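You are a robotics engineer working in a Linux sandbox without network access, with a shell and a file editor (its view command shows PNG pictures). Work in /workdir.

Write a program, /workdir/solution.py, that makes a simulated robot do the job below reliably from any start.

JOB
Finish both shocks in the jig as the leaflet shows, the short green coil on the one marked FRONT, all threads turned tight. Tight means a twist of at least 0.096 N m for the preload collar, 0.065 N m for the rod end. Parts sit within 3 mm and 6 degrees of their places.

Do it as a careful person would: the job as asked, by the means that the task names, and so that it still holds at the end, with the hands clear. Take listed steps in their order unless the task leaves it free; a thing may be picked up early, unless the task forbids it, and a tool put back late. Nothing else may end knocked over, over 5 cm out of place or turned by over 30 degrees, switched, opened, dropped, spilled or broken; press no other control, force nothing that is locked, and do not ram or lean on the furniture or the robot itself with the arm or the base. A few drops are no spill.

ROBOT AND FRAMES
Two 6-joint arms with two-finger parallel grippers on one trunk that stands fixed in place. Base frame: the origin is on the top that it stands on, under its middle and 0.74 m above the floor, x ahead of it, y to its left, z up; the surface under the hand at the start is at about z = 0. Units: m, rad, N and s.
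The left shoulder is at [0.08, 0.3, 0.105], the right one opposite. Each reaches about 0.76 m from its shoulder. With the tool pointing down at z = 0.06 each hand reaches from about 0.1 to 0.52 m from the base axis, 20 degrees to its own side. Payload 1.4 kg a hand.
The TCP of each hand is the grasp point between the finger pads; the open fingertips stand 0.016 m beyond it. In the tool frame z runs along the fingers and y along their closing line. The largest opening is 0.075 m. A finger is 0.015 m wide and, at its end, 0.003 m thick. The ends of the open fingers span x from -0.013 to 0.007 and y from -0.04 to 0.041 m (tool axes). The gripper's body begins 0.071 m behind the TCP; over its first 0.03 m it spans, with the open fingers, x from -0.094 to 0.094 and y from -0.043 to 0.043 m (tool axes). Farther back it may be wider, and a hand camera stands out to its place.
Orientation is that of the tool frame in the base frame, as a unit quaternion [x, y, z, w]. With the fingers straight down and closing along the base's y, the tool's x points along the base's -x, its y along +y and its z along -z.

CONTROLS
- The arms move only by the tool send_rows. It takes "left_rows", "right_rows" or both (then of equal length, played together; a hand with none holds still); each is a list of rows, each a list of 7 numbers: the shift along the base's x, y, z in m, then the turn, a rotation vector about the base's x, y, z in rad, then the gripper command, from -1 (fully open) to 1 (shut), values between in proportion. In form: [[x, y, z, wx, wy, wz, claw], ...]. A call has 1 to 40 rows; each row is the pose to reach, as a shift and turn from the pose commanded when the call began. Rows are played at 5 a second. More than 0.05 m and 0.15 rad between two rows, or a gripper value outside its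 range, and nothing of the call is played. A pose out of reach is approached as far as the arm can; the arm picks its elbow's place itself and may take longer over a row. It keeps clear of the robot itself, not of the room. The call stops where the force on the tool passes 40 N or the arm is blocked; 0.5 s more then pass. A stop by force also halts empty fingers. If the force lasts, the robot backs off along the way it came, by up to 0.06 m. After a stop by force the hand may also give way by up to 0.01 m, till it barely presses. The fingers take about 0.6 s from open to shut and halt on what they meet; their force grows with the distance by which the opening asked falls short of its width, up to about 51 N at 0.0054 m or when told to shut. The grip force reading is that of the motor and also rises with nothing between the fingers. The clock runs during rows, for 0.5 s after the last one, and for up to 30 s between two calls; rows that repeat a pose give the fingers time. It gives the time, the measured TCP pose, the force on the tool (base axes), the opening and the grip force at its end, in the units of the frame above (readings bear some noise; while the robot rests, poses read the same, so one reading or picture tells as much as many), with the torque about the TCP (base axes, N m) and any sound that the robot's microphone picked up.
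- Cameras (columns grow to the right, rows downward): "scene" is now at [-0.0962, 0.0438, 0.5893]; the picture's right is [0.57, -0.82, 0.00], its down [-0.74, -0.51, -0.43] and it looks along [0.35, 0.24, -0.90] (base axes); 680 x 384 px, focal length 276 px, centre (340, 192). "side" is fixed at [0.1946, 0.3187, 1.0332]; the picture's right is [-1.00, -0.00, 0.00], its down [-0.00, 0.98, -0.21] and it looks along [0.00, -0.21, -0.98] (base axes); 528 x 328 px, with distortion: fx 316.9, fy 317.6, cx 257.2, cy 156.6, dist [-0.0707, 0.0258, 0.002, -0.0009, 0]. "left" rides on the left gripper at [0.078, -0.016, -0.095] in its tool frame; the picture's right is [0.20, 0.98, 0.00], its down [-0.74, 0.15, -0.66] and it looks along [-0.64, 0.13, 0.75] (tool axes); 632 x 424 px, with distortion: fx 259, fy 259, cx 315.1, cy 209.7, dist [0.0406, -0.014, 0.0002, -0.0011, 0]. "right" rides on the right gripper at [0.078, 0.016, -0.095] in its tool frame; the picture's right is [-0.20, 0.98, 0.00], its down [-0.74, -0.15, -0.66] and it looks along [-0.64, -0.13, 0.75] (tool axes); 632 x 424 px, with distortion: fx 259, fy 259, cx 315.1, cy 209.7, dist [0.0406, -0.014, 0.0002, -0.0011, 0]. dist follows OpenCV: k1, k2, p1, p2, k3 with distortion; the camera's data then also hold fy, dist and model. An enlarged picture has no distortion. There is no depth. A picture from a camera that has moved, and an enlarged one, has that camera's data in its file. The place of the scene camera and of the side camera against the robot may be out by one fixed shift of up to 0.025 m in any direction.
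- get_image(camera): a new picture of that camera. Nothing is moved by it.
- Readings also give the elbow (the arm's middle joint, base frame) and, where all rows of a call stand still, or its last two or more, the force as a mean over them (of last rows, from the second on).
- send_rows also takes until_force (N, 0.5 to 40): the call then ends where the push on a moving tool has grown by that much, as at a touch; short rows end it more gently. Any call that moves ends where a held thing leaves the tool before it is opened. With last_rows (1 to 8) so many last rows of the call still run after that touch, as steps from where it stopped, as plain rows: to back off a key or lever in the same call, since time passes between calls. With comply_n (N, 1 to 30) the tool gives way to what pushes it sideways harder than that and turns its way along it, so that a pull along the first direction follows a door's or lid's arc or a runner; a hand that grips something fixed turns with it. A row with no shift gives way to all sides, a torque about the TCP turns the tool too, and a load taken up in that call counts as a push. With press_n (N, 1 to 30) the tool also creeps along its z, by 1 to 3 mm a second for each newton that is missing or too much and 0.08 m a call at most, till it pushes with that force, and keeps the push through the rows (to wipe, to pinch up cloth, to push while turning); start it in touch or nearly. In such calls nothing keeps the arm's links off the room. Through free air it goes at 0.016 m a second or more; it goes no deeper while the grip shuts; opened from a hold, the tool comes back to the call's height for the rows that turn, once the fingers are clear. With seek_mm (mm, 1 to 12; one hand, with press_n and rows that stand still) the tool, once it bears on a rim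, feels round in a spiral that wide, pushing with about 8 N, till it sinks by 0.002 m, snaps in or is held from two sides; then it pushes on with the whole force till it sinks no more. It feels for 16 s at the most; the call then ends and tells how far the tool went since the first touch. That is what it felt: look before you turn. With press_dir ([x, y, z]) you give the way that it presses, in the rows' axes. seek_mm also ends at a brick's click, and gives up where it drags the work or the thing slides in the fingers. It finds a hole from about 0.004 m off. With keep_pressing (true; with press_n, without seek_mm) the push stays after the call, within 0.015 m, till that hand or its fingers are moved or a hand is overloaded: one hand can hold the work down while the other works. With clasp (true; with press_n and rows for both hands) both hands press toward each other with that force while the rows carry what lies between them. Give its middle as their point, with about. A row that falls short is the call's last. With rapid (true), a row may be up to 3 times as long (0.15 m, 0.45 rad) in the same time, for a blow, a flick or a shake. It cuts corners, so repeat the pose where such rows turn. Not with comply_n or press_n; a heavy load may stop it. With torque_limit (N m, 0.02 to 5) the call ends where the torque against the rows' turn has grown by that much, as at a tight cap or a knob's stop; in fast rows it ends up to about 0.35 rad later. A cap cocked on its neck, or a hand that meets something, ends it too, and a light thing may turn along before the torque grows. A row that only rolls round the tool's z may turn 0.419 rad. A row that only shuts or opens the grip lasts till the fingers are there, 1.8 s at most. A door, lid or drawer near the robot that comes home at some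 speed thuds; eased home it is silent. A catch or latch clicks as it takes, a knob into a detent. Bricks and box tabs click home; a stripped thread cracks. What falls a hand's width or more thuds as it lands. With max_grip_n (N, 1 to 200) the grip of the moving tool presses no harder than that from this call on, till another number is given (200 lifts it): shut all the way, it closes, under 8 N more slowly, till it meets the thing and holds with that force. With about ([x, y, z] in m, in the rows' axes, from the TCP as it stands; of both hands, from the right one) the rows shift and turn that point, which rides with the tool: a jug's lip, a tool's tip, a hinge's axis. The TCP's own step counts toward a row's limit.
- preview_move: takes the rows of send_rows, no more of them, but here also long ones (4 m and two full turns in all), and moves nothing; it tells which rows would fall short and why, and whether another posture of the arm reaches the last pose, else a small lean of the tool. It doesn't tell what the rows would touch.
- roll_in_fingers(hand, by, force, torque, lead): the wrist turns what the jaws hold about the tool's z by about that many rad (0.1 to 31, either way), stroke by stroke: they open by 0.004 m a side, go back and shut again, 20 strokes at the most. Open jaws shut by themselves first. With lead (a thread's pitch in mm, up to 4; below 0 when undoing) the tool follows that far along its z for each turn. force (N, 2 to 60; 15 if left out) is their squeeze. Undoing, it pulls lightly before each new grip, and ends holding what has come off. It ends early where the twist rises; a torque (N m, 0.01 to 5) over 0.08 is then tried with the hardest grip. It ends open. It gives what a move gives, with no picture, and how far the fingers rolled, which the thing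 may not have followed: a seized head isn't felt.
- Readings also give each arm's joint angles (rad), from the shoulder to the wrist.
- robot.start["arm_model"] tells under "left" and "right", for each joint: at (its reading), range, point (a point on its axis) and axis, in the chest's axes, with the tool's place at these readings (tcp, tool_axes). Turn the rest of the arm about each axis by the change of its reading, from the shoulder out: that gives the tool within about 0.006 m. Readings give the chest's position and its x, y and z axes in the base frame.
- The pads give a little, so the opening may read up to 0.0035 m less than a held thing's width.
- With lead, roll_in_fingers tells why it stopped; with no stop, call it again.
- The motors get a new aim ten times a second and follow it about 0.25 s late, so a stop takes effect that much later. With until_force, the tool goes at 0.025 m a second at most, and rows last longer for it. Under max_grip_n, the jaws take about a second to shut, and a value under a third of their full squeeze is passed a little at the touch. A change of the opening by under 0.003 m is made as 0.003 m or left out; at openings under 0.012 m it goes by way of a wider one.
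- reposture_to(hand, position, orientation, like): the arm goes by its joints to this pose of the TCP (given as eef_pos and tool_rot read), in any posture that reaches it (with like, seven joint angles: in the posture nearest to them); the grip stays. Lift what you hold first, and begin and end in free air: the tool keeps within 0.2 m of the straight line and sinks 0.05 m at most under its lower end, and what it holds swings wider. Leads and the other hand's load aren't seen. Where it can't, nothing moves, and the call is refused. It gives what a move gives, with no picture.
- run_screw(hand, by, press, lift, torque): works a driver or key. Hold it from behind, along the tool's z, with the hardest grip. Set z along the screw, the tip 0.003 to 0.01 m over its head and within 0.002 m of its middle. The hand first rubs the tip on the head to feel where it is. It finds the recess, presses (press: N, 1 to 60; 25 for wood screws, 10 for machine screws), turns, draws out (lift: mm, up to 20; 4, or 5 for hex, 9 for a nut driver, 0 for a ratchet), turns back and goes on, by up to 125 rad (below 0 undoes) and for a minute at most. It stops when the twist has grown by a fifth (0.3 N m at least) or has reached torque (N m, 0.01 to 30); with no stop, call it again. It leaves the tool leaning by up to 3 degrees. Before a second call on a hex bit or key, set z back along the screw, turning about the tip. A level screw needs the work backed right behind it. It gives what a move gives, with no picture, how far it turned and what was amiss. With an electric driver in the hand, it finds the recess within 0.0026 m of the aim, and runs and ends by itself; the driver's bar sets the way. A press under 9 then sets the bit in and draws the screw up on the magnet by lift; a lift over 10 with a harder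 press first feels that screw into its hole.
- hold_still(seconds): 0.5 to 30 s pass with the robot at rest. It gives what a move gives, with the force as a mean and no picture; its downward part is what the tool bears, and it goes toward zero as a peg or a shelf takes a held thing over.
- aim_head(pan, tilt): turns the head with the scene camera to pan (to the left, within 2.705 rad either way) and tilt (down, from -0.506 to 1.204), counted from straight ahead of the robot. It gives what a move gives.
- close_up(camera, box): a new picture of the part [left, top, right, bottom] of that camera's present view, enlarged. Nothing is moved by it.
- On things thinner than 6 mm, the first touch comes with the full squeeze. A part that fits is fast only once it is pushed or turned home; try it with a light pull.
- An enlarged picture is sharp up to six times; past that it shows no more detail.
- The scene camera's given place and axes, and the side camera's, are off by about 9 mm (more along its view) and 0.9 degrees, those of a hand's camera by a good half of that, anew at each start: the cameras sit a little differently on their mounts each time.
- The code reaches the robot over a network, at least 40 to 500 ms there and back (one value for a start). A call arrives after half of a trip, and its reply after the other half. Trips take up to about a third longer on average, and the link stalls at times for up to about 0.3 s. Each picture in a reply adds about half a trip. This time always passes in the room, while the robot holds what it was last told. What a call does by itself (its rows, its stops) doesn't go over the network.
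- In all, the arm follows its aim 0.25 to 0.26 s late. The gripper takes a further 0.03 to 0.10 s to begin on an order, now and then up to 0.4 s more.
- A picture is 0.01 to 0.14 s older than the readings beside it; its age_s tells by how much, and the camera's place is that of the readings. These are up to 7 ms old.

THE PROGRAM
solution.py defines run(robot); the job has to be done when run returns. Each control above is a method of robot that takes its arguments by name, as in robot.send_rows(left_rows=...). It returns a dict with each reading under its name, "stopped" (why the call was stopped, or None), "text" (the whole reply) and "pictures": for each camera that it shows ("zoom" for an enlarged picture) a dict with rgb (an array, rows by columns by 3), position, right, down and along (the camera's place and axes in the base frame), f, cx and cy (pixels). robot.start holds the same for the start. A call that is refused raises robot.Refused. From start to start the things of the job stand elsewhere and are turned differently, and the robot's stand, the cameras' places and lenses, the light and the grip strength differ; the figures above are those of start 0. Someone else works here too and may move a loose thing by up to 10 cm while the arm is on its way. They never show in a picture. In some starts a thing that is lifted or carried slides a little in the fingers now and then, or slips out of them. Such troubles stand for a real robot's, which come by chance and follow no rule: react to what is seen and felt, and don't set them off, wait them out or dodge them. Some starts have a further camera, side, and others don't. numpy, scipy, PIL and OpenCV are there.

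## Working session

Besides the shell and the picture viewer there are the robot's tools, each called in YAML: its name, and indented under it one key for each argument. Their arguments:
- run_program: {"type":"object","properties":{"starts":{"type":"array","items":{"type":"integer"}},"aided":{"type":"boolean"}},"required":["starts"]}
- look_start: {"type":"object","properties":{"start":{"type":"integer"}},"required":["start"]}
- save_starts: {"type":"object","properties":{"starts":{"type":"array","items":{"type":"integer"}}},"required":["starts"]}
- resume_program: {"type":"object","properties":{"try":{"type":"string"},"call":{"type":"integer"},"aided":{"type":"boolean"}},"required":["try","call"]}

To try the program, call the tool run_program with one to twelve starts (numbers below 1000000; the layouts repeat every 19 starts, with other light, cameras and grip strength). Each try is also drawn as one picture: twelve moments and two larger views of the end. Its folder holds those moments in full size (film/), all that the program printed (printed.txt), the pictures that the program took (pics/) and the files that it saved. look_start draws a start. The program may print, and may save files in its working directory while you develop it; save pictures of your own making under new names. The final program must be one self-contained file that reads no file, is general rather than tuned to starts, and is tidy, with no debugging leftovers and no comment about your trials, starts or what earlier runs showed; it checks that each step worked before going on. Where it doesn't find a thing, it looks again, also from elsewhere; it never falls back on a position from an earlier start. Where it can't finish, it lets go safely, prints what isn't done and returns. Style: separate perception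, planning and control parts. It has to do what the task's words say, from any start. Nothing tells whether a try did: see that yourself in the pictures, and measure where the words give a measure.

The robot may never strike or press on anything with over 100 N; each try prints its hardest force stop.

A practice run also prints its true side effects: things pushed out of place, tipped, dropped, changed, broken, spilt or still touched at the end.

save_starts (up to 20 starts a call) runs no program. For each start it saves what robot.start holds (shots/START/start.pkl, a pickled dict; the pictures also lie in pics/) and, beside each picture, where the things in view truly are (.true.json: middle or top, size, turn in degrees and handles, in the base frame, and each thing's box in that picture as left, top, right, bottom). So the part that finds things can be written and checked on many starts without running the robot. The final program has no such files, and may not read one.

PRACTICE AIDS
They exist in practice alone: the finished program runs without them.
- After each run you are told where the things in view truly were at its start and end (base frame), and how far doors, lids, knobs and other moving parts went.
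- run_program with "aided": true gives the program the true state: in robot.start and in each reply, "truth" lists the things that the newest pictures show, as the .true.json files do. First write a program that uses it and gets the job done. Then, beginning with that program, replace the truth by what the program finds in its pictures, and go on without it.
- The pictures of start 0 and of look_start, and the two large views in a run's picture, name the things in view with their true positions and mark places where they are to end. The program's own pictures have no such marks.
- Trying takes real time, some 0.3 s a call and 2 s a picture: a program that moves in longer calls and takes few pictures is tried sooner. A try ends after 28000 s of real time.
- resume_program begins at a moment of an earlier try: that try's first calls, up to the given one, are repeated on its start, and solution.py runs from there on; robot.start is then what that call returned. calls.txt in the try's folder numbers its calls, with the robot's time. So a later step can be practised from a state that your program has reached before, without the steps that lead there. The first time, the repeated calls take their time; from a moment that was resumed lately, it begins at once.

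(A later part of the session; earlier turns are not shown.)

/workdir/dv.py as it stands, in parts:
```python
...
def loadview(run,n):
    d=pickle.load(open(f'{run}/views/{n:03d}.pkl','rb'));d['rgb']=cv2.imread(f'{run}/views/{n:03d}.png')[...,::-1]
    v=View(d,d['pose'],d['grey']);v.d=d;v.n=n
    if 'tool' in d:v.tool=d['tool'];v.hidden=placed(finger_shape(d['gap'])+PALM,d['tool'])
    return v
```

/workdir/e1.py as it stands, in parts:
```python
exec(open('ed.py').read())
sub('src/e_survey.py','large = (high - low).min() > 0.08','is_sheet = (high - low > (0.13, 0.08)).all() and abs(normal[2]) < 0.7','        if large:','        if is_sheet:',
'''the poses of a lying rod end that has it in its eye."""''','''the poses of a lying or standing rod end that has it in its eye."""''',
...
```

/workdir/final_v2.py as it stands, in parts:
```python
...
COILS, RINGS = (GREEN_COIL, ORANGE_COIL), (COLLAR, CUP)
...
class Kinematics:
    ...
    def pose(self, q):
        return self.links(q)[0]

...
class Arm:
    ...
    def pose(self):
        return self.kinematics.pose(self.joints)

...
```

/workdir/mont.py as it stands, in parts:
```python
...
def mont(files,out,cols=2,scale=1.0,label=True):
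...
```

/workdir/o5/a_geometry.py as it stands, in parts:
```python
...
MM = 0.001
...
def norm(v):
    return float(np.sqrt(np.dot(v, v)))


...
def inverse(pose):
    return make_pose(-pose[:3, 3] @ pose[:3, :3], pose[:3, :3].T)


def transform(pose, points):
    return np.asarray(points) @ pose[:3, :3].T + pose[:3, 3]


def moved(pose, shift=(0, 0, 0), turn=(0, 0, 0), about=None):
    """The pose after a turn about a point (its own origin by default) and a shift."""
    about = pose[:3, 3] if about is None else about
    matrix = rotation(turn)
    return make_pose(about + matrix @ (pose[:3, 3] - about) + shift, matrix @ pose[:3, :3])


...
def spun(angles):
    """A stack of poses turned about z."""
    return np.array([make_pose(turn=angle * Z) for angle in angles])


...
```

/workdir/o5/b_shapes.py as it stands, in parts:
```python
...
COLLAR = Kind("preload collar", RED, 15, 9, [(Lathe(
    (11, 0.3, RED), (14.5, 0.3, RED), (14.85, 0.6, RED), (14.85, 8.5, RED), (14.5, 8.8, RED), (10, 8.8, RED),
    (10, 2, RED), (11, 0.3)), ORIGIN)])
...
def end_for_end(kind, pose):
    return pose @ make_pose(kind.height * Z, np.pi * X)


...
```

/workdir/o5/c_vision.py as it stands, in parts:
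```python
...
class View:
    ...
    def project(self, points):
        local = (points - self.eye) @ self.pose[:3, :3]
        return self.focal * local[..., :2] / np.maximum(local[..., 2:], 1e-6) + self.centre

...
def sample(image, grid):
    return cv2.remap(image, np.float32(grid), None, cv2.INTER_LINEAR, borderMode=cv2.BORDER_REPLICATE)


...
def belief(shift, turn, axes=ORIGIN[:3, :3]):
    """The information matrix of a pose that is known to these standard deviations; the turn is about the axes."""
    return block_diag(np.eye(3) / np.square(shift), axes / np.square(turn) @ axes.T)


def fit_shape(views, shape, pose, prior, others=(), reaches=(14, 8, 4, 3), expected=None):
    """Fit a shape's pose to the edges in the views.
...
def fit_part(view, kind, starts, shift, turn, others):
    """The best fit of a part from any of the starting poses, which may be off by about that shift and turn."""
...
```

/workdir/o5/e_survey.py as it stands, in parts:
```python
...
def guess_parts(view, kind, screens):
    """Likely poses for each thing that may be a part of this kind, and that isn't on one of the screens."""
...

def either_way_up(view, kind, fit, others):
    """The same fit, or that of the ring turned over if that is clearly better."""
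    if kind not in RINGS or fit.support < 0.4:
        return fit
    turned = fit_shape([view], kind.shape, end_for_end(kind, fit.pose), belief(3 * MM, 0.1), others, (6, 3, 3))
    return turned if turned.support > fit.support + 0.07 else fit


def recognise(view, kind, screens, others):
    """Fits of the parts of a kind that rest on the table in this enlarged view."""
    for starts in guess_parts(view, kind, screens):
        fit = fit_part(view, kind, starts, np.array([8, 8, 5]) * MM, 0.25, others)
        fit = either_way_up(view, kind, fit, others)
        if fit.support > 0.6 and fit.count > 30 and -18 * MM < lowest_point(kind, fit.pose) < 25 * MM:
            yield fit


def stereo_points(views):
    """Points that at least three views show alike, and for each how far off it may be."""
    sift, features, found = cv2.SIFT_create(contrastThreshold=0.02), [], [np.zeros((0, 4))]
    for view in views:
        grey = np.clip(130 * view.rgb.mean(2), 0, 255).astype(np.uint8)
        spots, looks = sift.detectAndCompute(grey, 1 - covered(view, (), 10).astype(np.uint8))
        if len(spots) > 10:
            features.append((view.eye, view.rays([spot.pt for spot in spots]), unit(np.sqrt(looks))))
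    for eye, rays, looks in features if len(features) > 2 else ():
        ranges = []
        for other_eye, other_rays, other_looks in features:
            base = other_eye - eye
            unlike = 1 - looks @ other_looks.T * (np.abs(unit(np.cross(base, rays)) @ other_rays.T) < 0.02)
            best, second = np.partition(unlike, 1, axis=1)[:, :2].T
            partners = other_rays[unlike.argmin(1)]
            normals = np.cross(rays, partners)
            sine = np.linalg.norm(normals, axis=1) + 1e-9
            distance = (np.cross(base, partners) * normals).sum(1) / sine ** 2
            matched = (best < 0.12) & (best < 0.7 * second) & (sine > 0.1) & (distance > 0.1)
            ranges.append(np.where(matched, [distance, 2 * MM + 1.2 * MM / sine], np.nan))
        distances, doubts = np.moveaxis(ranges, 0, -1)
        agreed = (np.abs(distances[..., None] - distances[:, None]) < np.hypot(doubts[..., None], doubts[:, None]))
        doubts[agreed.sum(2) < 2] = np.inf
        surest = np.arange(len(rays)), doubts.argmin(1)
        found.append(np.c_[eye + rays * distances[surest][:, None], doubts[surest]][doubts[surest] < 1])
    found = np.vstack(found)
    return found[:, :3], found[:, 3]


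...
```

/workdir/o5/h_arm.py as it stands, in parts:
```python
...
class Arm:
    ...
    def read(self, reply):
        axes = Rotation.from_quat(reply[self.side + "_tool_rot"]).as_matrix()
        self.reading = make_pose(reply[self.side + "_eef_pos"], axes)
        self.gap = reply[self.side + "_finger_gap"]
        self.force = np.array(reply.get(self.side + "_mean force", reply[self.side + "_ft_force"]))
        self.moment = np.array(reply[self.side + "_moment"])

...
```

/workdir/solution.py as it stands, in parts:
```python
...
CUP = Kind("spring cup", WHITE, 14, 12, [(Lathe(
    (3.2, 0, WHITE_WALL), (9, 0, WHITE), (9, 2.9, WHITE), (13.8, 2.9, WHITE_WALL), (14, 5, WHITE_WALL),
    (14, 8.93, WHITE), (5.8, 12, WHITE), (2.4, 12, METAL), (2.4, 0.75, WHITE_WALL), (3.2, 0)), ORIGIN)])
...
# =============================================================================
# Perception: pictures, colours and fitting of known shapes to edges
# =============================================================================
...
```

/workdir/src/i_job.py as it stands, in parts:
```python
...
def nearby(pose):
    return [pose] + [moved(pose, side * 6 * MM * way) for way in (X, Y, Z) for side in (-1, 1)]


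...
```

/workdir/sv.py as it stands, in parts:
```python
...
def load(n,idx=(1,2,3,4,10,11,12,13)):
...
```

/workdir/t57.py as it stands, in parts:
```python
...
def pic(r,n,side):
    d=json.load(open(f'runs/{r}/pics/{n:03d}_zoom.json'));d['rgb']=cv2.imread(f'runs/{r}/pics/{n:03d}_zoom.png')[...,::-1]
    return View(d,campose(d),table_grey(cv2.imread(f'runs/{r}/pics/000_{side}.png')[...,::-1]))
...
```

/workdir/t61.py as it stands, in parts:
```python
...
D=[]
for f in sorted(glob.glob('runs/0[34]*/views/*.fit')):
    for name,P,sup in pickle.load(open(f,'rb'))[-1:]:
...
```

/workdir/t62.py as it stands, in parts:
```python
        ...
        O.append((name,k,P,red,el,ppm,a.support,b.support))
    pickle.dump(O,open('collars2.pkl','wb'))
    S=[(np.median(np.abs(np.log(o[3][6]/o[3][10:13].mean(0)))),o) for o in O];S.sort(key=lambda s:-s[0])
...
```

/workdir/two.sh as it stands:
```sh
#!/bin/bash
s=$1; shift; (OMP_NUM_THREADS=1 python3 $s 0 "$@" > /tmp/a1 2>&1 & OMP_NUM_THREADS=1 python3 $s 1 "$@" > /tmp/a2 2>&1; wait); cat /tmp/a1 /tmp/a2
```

```bash
cd /workdir; cat > t63.py <<'E'
__name__='x';exec(open('t57.py').read())
O=pickle.load(open('collars2.pkl','rb'))
def get(k): return loadview(*k[1:]) if k[0]=='v' else pic(*k[1:])
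RING=spun(np.arange(64)*np.pi/32)[:,:3,0]
def mouth(v,P):
    level=(8.8 if transform(inverse(P),v.eye)[2]>0 else .3)*MM
    R=np.arange(12.5,9,-.1)
    red=np.log(sample(cv2.GaussianBlur(v.rgb,(0,0),1),v.project(transform(P,R[:,None,None]*MM*RING+level*Z)))+.1)
    s=np.linalg.norm(red[4:]-red[:-4],axis=2)
    peak=(s[1:-1]>=s[2:])&(s[1:-1]>=s[:-2])&(s[1:-1]>.08)
    r=R[3:-3][peak.argmax(0)][peak.any(0)]
    return (np.median(r) if len(r) else 0),(r>10.6).sum()/64
Q=[]
for name,k,P,red,el,ppm,a,b in O:
    v=get(k);fa,fb=[fit_shape([v],COLLAR.shape,p,belief(3*MM,.1),(),(6,3,3)) for p in (P,end_for_end(COLLAR,P))]
    if transform(inverse(P),v.eye)[2]<0: fa,fb=fb,fa
    Q.append((name,k,el,ppm,fa.support,fb.support,*mouth(v,fa.pose),*mouth(v,fb.pose),P))
pickle.dump(Q,open('collars3.pkl','wb'))
Q.sort(key=lambda q:-q[9]);ims=[]
for q in Q[:70]+[q for q in Q[70:] if q[5]>q[4]+.05][:20]:
    v=get(q[1]);c=v.project(transform(q[-1],4.5*MM*Z));h=int(19*q[3]);im=cv2.resize(cv2.getRectSubPix(v.raw[...,::-1].copy(),(2*h,2*h),tuple(c)),(130,130),interpolation=cv2.INTER_AREA)
    im=cv2.convertScaleAbs(im,alpha=1.4);cv2.putText(im,'%.2f %+.2f'%(q[9],q[5]-q[4]),(2,12),0,.42,(255,0,0),1);ims.append(im)
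mont(ims,'v/a.png',10,1.);print(np.histogram([q[9] for q in Q],np.arange(0,1.01,.1))[0])
E
python3 t63.py
```

```text
[ 63  89 222 234 126  62  37   9  10  46]
```

View /workdir/v/a.png

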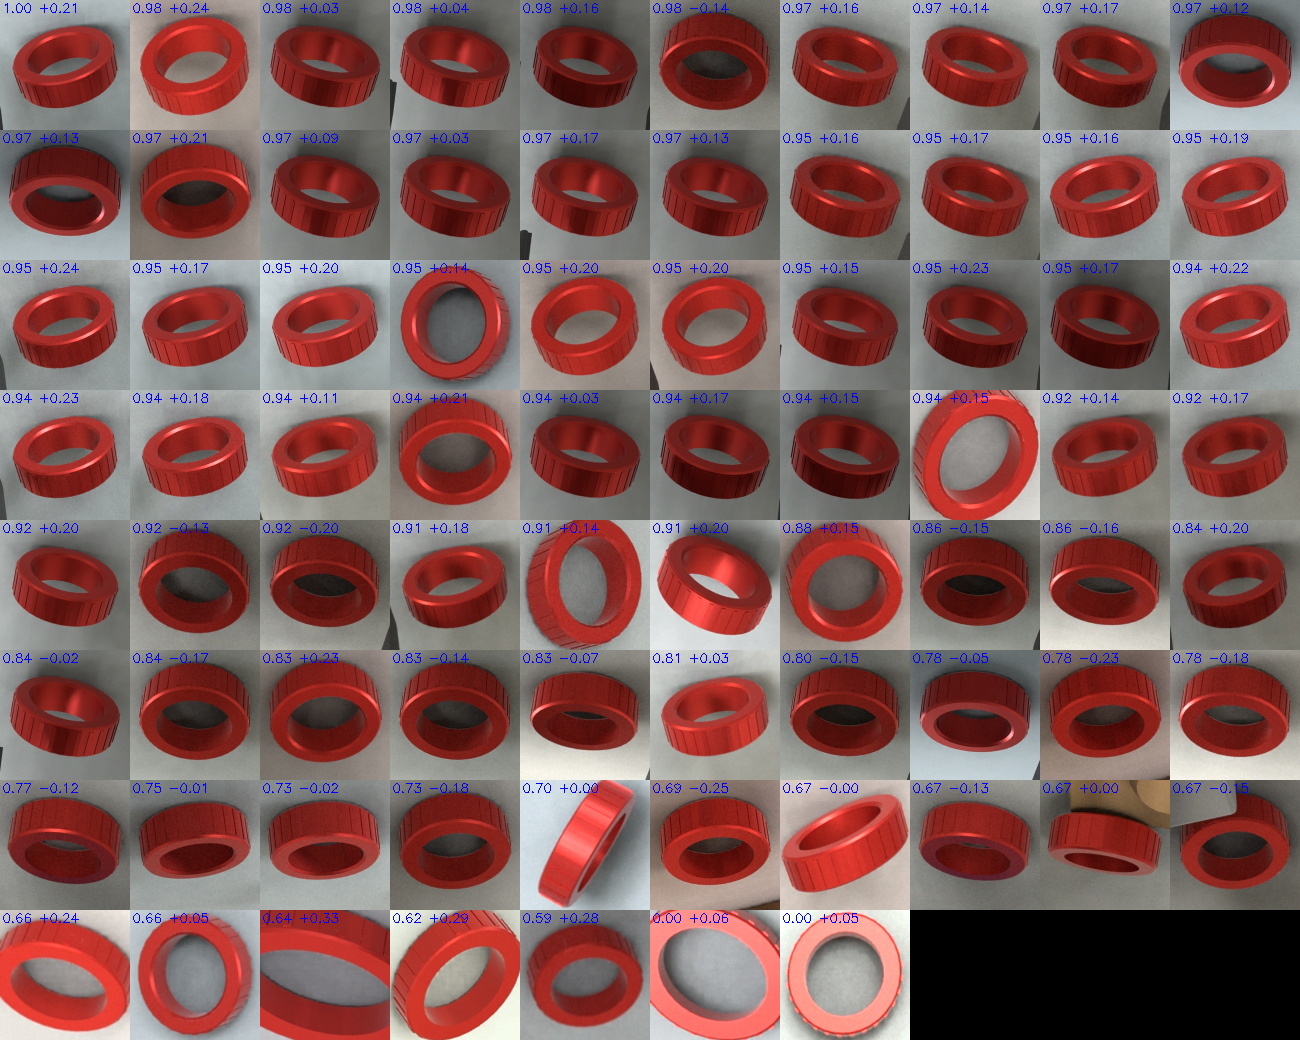

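```bash
cd /workdir; cat > t64.py <<'E'
import sys
part=int(sys.argv[1])
__name__='x';exec(open('t57.py').read())
Q=pickle.load(open('collars3.pkl','rb'))
def get(k): return loadview(*k[1:]) if k[0]=='v' else pic(*k[1:])
rng=np.random.default_rng(part);R=[]
for q in Q[part::2]:
    v=get(q[1]);P=q[-1]
    if transform(inverse(P),v.eye)[2]<0: P=end_for_end(COLLAR,P)
    for t in range(12 if q[0].startswith('391') else 2):
        S=moved(P,rng.normal(0,6*MM,3),rng.normal(0,.06,3))
        f=fit_part(v,COLLAR,nearby(S)[:5],5*MM,.15,[])
        if f.support<.4: continue
        re=lambda p,r=(6,3,3):fit_shape([v],COLLAR.shape,p,belief(3*MM,.1),(),r)
        a,b=re(f.pose),re(end_for_end(COLLAR,f.pose));c=re(end_for_end(COLLAR,b.pose))
        R.append((q[0],q[2],q[5]-q[4],f.support,a.support,b.support,c.support))
pickle.dump(R,open(f'/tmp/r{part}.pkl','wb'))
E
./two.sh t64.py; python3 - <<'E'
import pickle,numpy as np
R=pickle.load(open('/tmp/r0.pkl','rb'))+pickle.load(open('/tmp/r1.pkl','rb'))
N=np.array([r[0] for r in R]);el,d,f,a,b,c=np.array([r[1:] for r in R]).T
up=np.array([not n.startswith(('032','033','391')) or n in ['391:%d'%k for k in (137,139,143,254,258,260,262,434,443,449)] for n in N]);over=~up&(d>.1)
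print(up.sum(),over.sum())
for nm,m in (('old',b>f+.07),('fair',b>np.maximum(f,a)+.07),('back',b>np.maximum(f,c)+.07),('all',b>np.max([f,a,c],0)+.07),('all.09',b>np.max([f,a,c],0)+.09),('back.09',b>np.maximum(f,c)+.09)):
    print(nm,'false',(m&up&(b>.45)).sum(),'hit',(m&over).sum(),[(str(n),int(e)) for n,e in zip(N[m&up&(b>.45)],el[m&up&(b>.45)])][:12])
E
```

```text
1242 77
old false 21 hit 75 [('034_start53:123', 36), ('036_start60:72', 44), ('038_start50:94', 48), ('038_start65:241', 27), ('038_start70:194', 25), ('044_start86:99', 33), ('044_start93:80', 63), ('391:260', 21), ('030_start40:82', 57), ('030_start41:91', 39), ('034_start45:72', 43), ('034_start55:96', 31)]
fair false 9 hit 75 [('036_start60:72', 44), ('038_start65:241', 27), ('036_start66:217', 28), ('038_start50:74', 43), ('038_start50:74', 43), ('042_start79:74', 46), ('042_start79:74', 46), ('044_start108:77', 42), ('044_start108:77', 42)]
back false 6 hit 75 [('036_start60:72', 44), ('038_start50:74', 43), ('038_start50:74', 43), ('042_start79:74', 46), ('042_start79:74', 46), ('044_start108:77', 42)]
all false 6 hit 75 [('036_start60:72', 44), ('038_start50:74', 43), ('038_start50:74', 43), ('042_start79:74', 46), ('042_start79:74', 46), ('044_start108:77', 42)]
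all.09 false 6 hit 72 [('036_start60:72', 44), ('038_start50:74', 43), ('038_start50:74', 43), ('042_start79:74', 46), ('042_start79:74', 46), ('044_start108:77', 42)]
back.09 false 6 hit 74 [('036_start60:72', 44), ('038_start50:74', 43), ('038_start50:74', 43), ('042_start79:74', 46), ('042_start79:74', 46), ('044_start108:77', 42)]
```

```bash
cd /workdir; python3 - <<'E'
import pickle,numpy as np
np.set_printoptions(precision=2,suppress=True)
R=pickle.load(open('/tmp/r0.pkl','rb'))+pickle.load(open('/tmp/r1.pkl','rb'))
Q={q[0]:q for q in pickle.load(open('collars3.pkl','rb'))}
for n in ('036_start60:72','038_start50:74','042_start79:74','044_start108:77'):
    print(n,[np.array(r[3:]) for r in R if r[0]==n]);k=Q[n][1]
    for name,P,s in pickle.load(open(f'{k[1]}/views/{k[2]:03d}.fit','rb')): print('   ',name,P[:3,2],P[:3,3]*1000,round(s,2))
print([np.array(r[3:]) for r in R if r[0]=='391:260'])
E
for r in 036_start60 038_start50 042_start79 044_start108; do grep -i collar runs/$r/printed.txt | head -5 | cut -c1-170; done
```

```text
036_start60:72 [array([0.51, 0.55, 0.7 , 0.48])]
    preload collar [ 0.9   0.42 -0.04] [304.96 -58.69   9.16] 0.76
038_start50:74 [array([0.55, 0.55, 0.83, 0.54]), array([0.55, 0.53, 0.81, 0.53])]
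    preload collar [-0.06  1.    0.  ] [ 93.27 118.23   9.97] 0.83
042_start79:74 [array([0.69, 0.68, 0.94, 0.66]), array([0.67, 0.68, 0.93, 0.69])]
    preload collar [ 0.91  0.4  -0.08] [304.99 -57.42   8.44] 0.95
044_start108:77 [array([0.59, 0.59, 0.8 , 0.59]), array([0.55, 0.57, 0.66, 0.62])]
    preload collar [1.   0.   0.04] [ 365.51 -212.87    8.19] 0.87
[array([0.45, 0.56, 0.56, 0.54]), array([0.63, 0.63, 0.59, 0.63]), array([0.58, 0.6 , 0.61, 0.61]), array([0.88, 0.9 , 0.91, 0.89]), array([0.62, 0.62, 0.62, 0.63]), array([0.56, 0.56, 0.56, 0.56]), array([0.56, 0.55, 0.56, 0.55])]
```

```bash
cd /workdir; python3 - <<'E'
p='src/e_survey.py';s=open(p).read()
i,j=s.index('def either_way_up'),s.index('        if fit.support > 0.6 and fit.count > 30 and -18')
s=s[:i]+'''def either_way_up(view, kind, fit, others):
    """The same fit, or that of the ring turned over if that is clearly better, also than the ring turned back."""
    def turn_over(pose):
        return fit_shape([view], kind.shape, end_for_end(kind, pose), belief(3 * MM, 0.1), others, (6, 3, 3))

    if kind not in RINGS or fit.support < 0.4:
        return fit
    turned = turn_over(fit.pose)
    bar = turned.support - 0.07
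    return turned if bar > max(fit.support, 0.53) and bar > turn_over(turned.pose).support else fit


def recognise(view, kind, screens, others):
    """Fits of the parts of a kind that rest on the table in this enlarged view."""
    def fit_from(poses):
        return either_way_up(view, kind, fit_part(view, kind, poses, np.array([8, 8, 5]) * MM, 0.25, others), others)

    for starts in guess_parts(view, kind, screens):
        fit = fit_from(starts)
        if kind is COLLAR and abs(fit.pose[2, 2]) < 0.7:  # seen aslant, a flat collar has the outline of one on its rim
            flat = fit_from(starts[-1:])
            fit = flat if flat.support > max(fit.support - 0.12, 0.6) else fit
'''+s[j:]
open(p,'w').write(s)
E
awk 'length>120{print FILENAME": "FNR}' src/*.py
cat > t65.py <<'E'
import sys
part=int(sys.argv[1])
__name__='x';exec(open('t57.py').read())
s=open('final_v2.py').read();exec(s[s.index('def either_way_up'):s.index('def stereo_points')].replace('either_way_up','ewu0').replace('def recognise','def rec0'))
Q=pickle.load(open('collars3.pkl','rb'))
def get(k): return loadview(*k[1:]) if k[0]=='v' else pic(*k[1:])
n=0
for q in [q for q in Q if q[1][0]=='v' and (q[3]<6.3 or abs(q[-1][2,2])<.7)][part::2]:
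    v=get(q[1]);n+=1
    o,w=[[(round(float(f.pose[2,2]),2),round(float(f.support),2)) for f in r(v,COLLAR,[],[])] for r in (rec0,recognise)]
    if o!=w: print('DIFF',q[0],o,w)
    elif any(z<.85 for z,_ in w): print('same',q[0],w)
print(n)
E
./two.sh t65.py | sort | cut -c1-90 | column -c 200
```

```text
bash: column: command not found
```

```bash
cd /workdir; cat /tmp/a1 /tmp/a2 | sort | sed 's/_start/_/' | tr '\n' ';'
```

```text
170;170;DIFF 032_44:192 [(0.01, 0.7)] [(-0.99, 0.64)];DIFF 032_44:194 [(0.01, 0.67)] [(-0.98, 0.62)];DIFF 032_45:190 [(0.0, 0.77)] [(-0.98, 0.69)];DIFF 033_44:241 [(0.02, 0.75)] [(-0.99, 0.66)];DIFF 033_53:382 [(0.0, 0.75)] [(-0.87, 0.64)];DIFF 033_53:418 [(-0.0, 0.74)] [(-0.87, 0.66)];DIFF 033_53:420 [(0.0, 0.75)] [(-0.87, 0.66)];DIFF 036_60:72 [(-0.04, 0.76)] [(1.0, 0.76)];DIFF 038_50:74 [(0.0, 0.83)] [(1.0, 0.76)];DIFF 039_88:79 [(-0.97, 0.7)] [(0.97, 0.61)];DIFF 042_79:74 [(-0.08, 0.95)] [(1.0, 0.95)];DIFF 044_108:77 [(0.04, 0.87)] [(1.0, 0.81)];same 032_44:152 [(0.01, 0.72)];same 032_44:182 [(0.02, 0.67)];same 032_44:196 [(-0.0, 0.74)];same 032_44:370 [(0.01, 0.89)];same 032_44:372 [(0.01, 0.88)];same 032_44:375 [(0.01, 0.9)];same 032_44:377 [(0.01, 0.88)];same 032_44:379 [(0.01, 0.86)];same 032_45:148 [(-0.01, 0.65)];same 032_45:181 [(0.02, 0.75)];same 032_45:193 [(0.0, 0.77)];same 032_45:195 [(-0.01, 0.75)];same 032_45:314 [(0.0, 0.93)];same 032_45:316 [(0.01, 0.9)];same 032_45:318 [(0.0, 0.91)];same 032_45:321 [(0.0, 0.9)];same 032_45:324 [(0.01, 0.9)];same 032_45:326 [(0.0, 0.91)];same 032_53:193 [(0.01, 0.7)];same 032_53:229 [(-0.0, 0.67)];same 032_53:347 [(0.0, 0.91)];same 032_53:349 [(0.01, 0.94)];same 032_53:351 [(0.01, 0.94)];same 033_44:237 [(-0.01, 0.66)];same 033_44:246 [(0.0, 0.86)];same 033_44:249 [(0.0, 0.88)];same 033_44:251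 [(0.0, 0.89)];same 033_44:267 [(-0.02, 0.8)];same 033_44:271 [(-0.0, 0.88)];same 033_44:273 [(0.0, 0.89)];same 033_44:433 [(0.0, 0.9)];same 033_44:435 [(0.0, 0.9)];same 033_44:437 [(0.0, 0.87)];same 033_44:449 [(-0.01, 0.68)];same 033_44:452 [(-0.01, 0.78)];same 033_44:454 [(-0.0, 0.86)];same 033_44:456 [(0.0, 0.9)];same 033_45:377 [(-1.0, 0.84)];same 033_45:401 [(-1.0, 0.71)];same 033_51:265 [(0.01, 0.67)];same 033_51:268 [(0.01, 0.85)];same 033_51:270 [(0.01, 0.83)];same 033_51:272 [(0.01, 0.78)];same 033_51:286 [(-1.0, 0.76)];same 033_53:257 [(-0.01, 0.92)];same 033_53:261 [(0.01, 0.92)];same 033_53:263 [(0.02, 0.91)];same 033_53:265 [(0.02, 0.9)];same 033_53:278 [(-0.0, 0.7)];same 033_53:380 [(0.02, 0.84)];same 033_53:384 [(0.02, 0.88)];same 033_53:395 [(0.02, 0.92)];same 033_53:398 [(-0.0, 0.78)];same 033_53:400 [(0.0, 0.76)];same 033_53:402 [(0.02, 0.87)];same 033_53:415 [(0.0, 0.7)];same 033_53:422 [(0.02, 0.86)];same 033_53:433 [(0.02, 0.71)];same 033_53:436 [(0.0, 0.79)];same 033_53:438 [(0.0, 0.76)];same 033_53:440 [(0.02, 0.92)];
```

```bash
cd /workdir; python3 - <<'E'
p='src/e_survey.py';s=open(p).read()
i,j=s.index('    def fit_from(poses)'),s.index('        if fit.support > 0.6 and fit.count > 30 and -18')
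s=s[:i]+'''    doubt = np.array([8, 8, 5]) * MM
    for starts in guess_parts(view, kind, screens):
        fit = either_way_up(view, kind, fit_part(view, kind, starts, doubt, 0.25, others), others)
        if kind is COLLAR and abs(fit.pose[2, 2]) < 0.7:  # seen aslant, a flat collar has the outline of one on its rim
            flat = fit_part(view, kind, starts[-1:], doubt, 0.25, others)
            fit = flat if flat.pose[2, 2] > 0.7 and flat.support > max(fit.support - 0.12, 0.6) else fit
'''+s[j:]
open(p,'w').write(s)
E
awk 'length>120{print FILENAME": "FNR}' src/*.py
./two.sh t65.py | grep -v same | sort
```

```text
170
170
DIFF 036_start60:72 [(-0.04, 0.76)] [(1.0, 0.76)]
DIFF 038_start50:74 [(0.0, 0.83)] [(1.0, 0.76)]
DIFF 039_start88:79 [(-0.97, 0.7)] [(0.97, 0.61)]
DIFF 042_start79:74 [(-0.08, 0.95)] [(1.0, 0.95)]
DIFF 044_start108:77 [(0.04, 0.87)] [(1.0, 0.81)]
```

```bash
cd /workdir; cat > t66.py <<'E'
__name__='x';exec(open('t57.py').read())
s=open('final_v2.py').read();exec(s[s.index('def either_way_up'):s.index('def stereo_points')].replace('either_way_up','ewu0').replace('def recognise','def rec0'))
n=d=0
for f in sorted(glob.glob('runs/0[34]*/views/*.fit')):
    if any('cup' in name and sup>.6 and P[2,2]<.7 for name,P,sup in pickle.load(open(f,'rb'))):
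        v=loadview(f.split('/views')[0],int(f[-7:-4]));n+=1
        o,w=[[(round(float(x.pose[2,2]),2),round(float(x.support),2)) for x in r(v,CUP,[],[])] for r in (rec0,recognise)]
        if o!=w: d+=1;print(f,o,w)
print(n,'pictures,',d,'differ')
E
python3 t66.py; cat src/*.py > solution.py && python3 -c "import solution" && diff final_v2.py solution.py
```

```text
4 pictures, 0 differ
866c866,869
<     """The same fit, or that of the ring turned over if that is clearly better."""
---
>     """The same fit, or that of the ring turned over if that is clearly better, also than the ring turned back."""
>     def turn_over(pose):
>         return fit_shape([view], kind.shape, end_for_end(kind, pose), belief(3 * MM, 0.1), others, (6, 3, 3))
> 
869,870c872,874
<     turned = fit_shape([view], kind.shape, end_for_end(kind, fit.pose), belief(3 * MM, 0.1), others, (6, 3, 3))
<     return turned if turned.support > fit.support + 0.07 else fit
---
>     turned = turn_over(fit.pose)
>     bar = turned.support - 0.07
>     return turned if bar > max(fit.support, 0.53) and bar > turn_over(turned.pose).support else fit
874a879
>     doubt = np.array([8, 8, 5]) * MM
876,877c881,884
<         fit = fit_part(view, kind, starts, np.array([8, 8, 5]) * MM, 0.25, others)
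<         fit = either_way_up(view, kind, fit, others)
---
>         fit = either_way_up(view, kind, fit_part(view, kind, starts, doubt, 0.25, others), others)
>         if kind is COLLAR and abs(fit.pose[2, 2]) < 0.7:  # seen aslant, a flat collar has the outline of one on its rim
>             flat = fit_part(view, kind, starts[-1:], doubt, 0.25, others)
>             fit = flat if flat.pose[2, 2] > 0.7 and flat.support > max(fit.support - 0.12, 0.6) else fit
```

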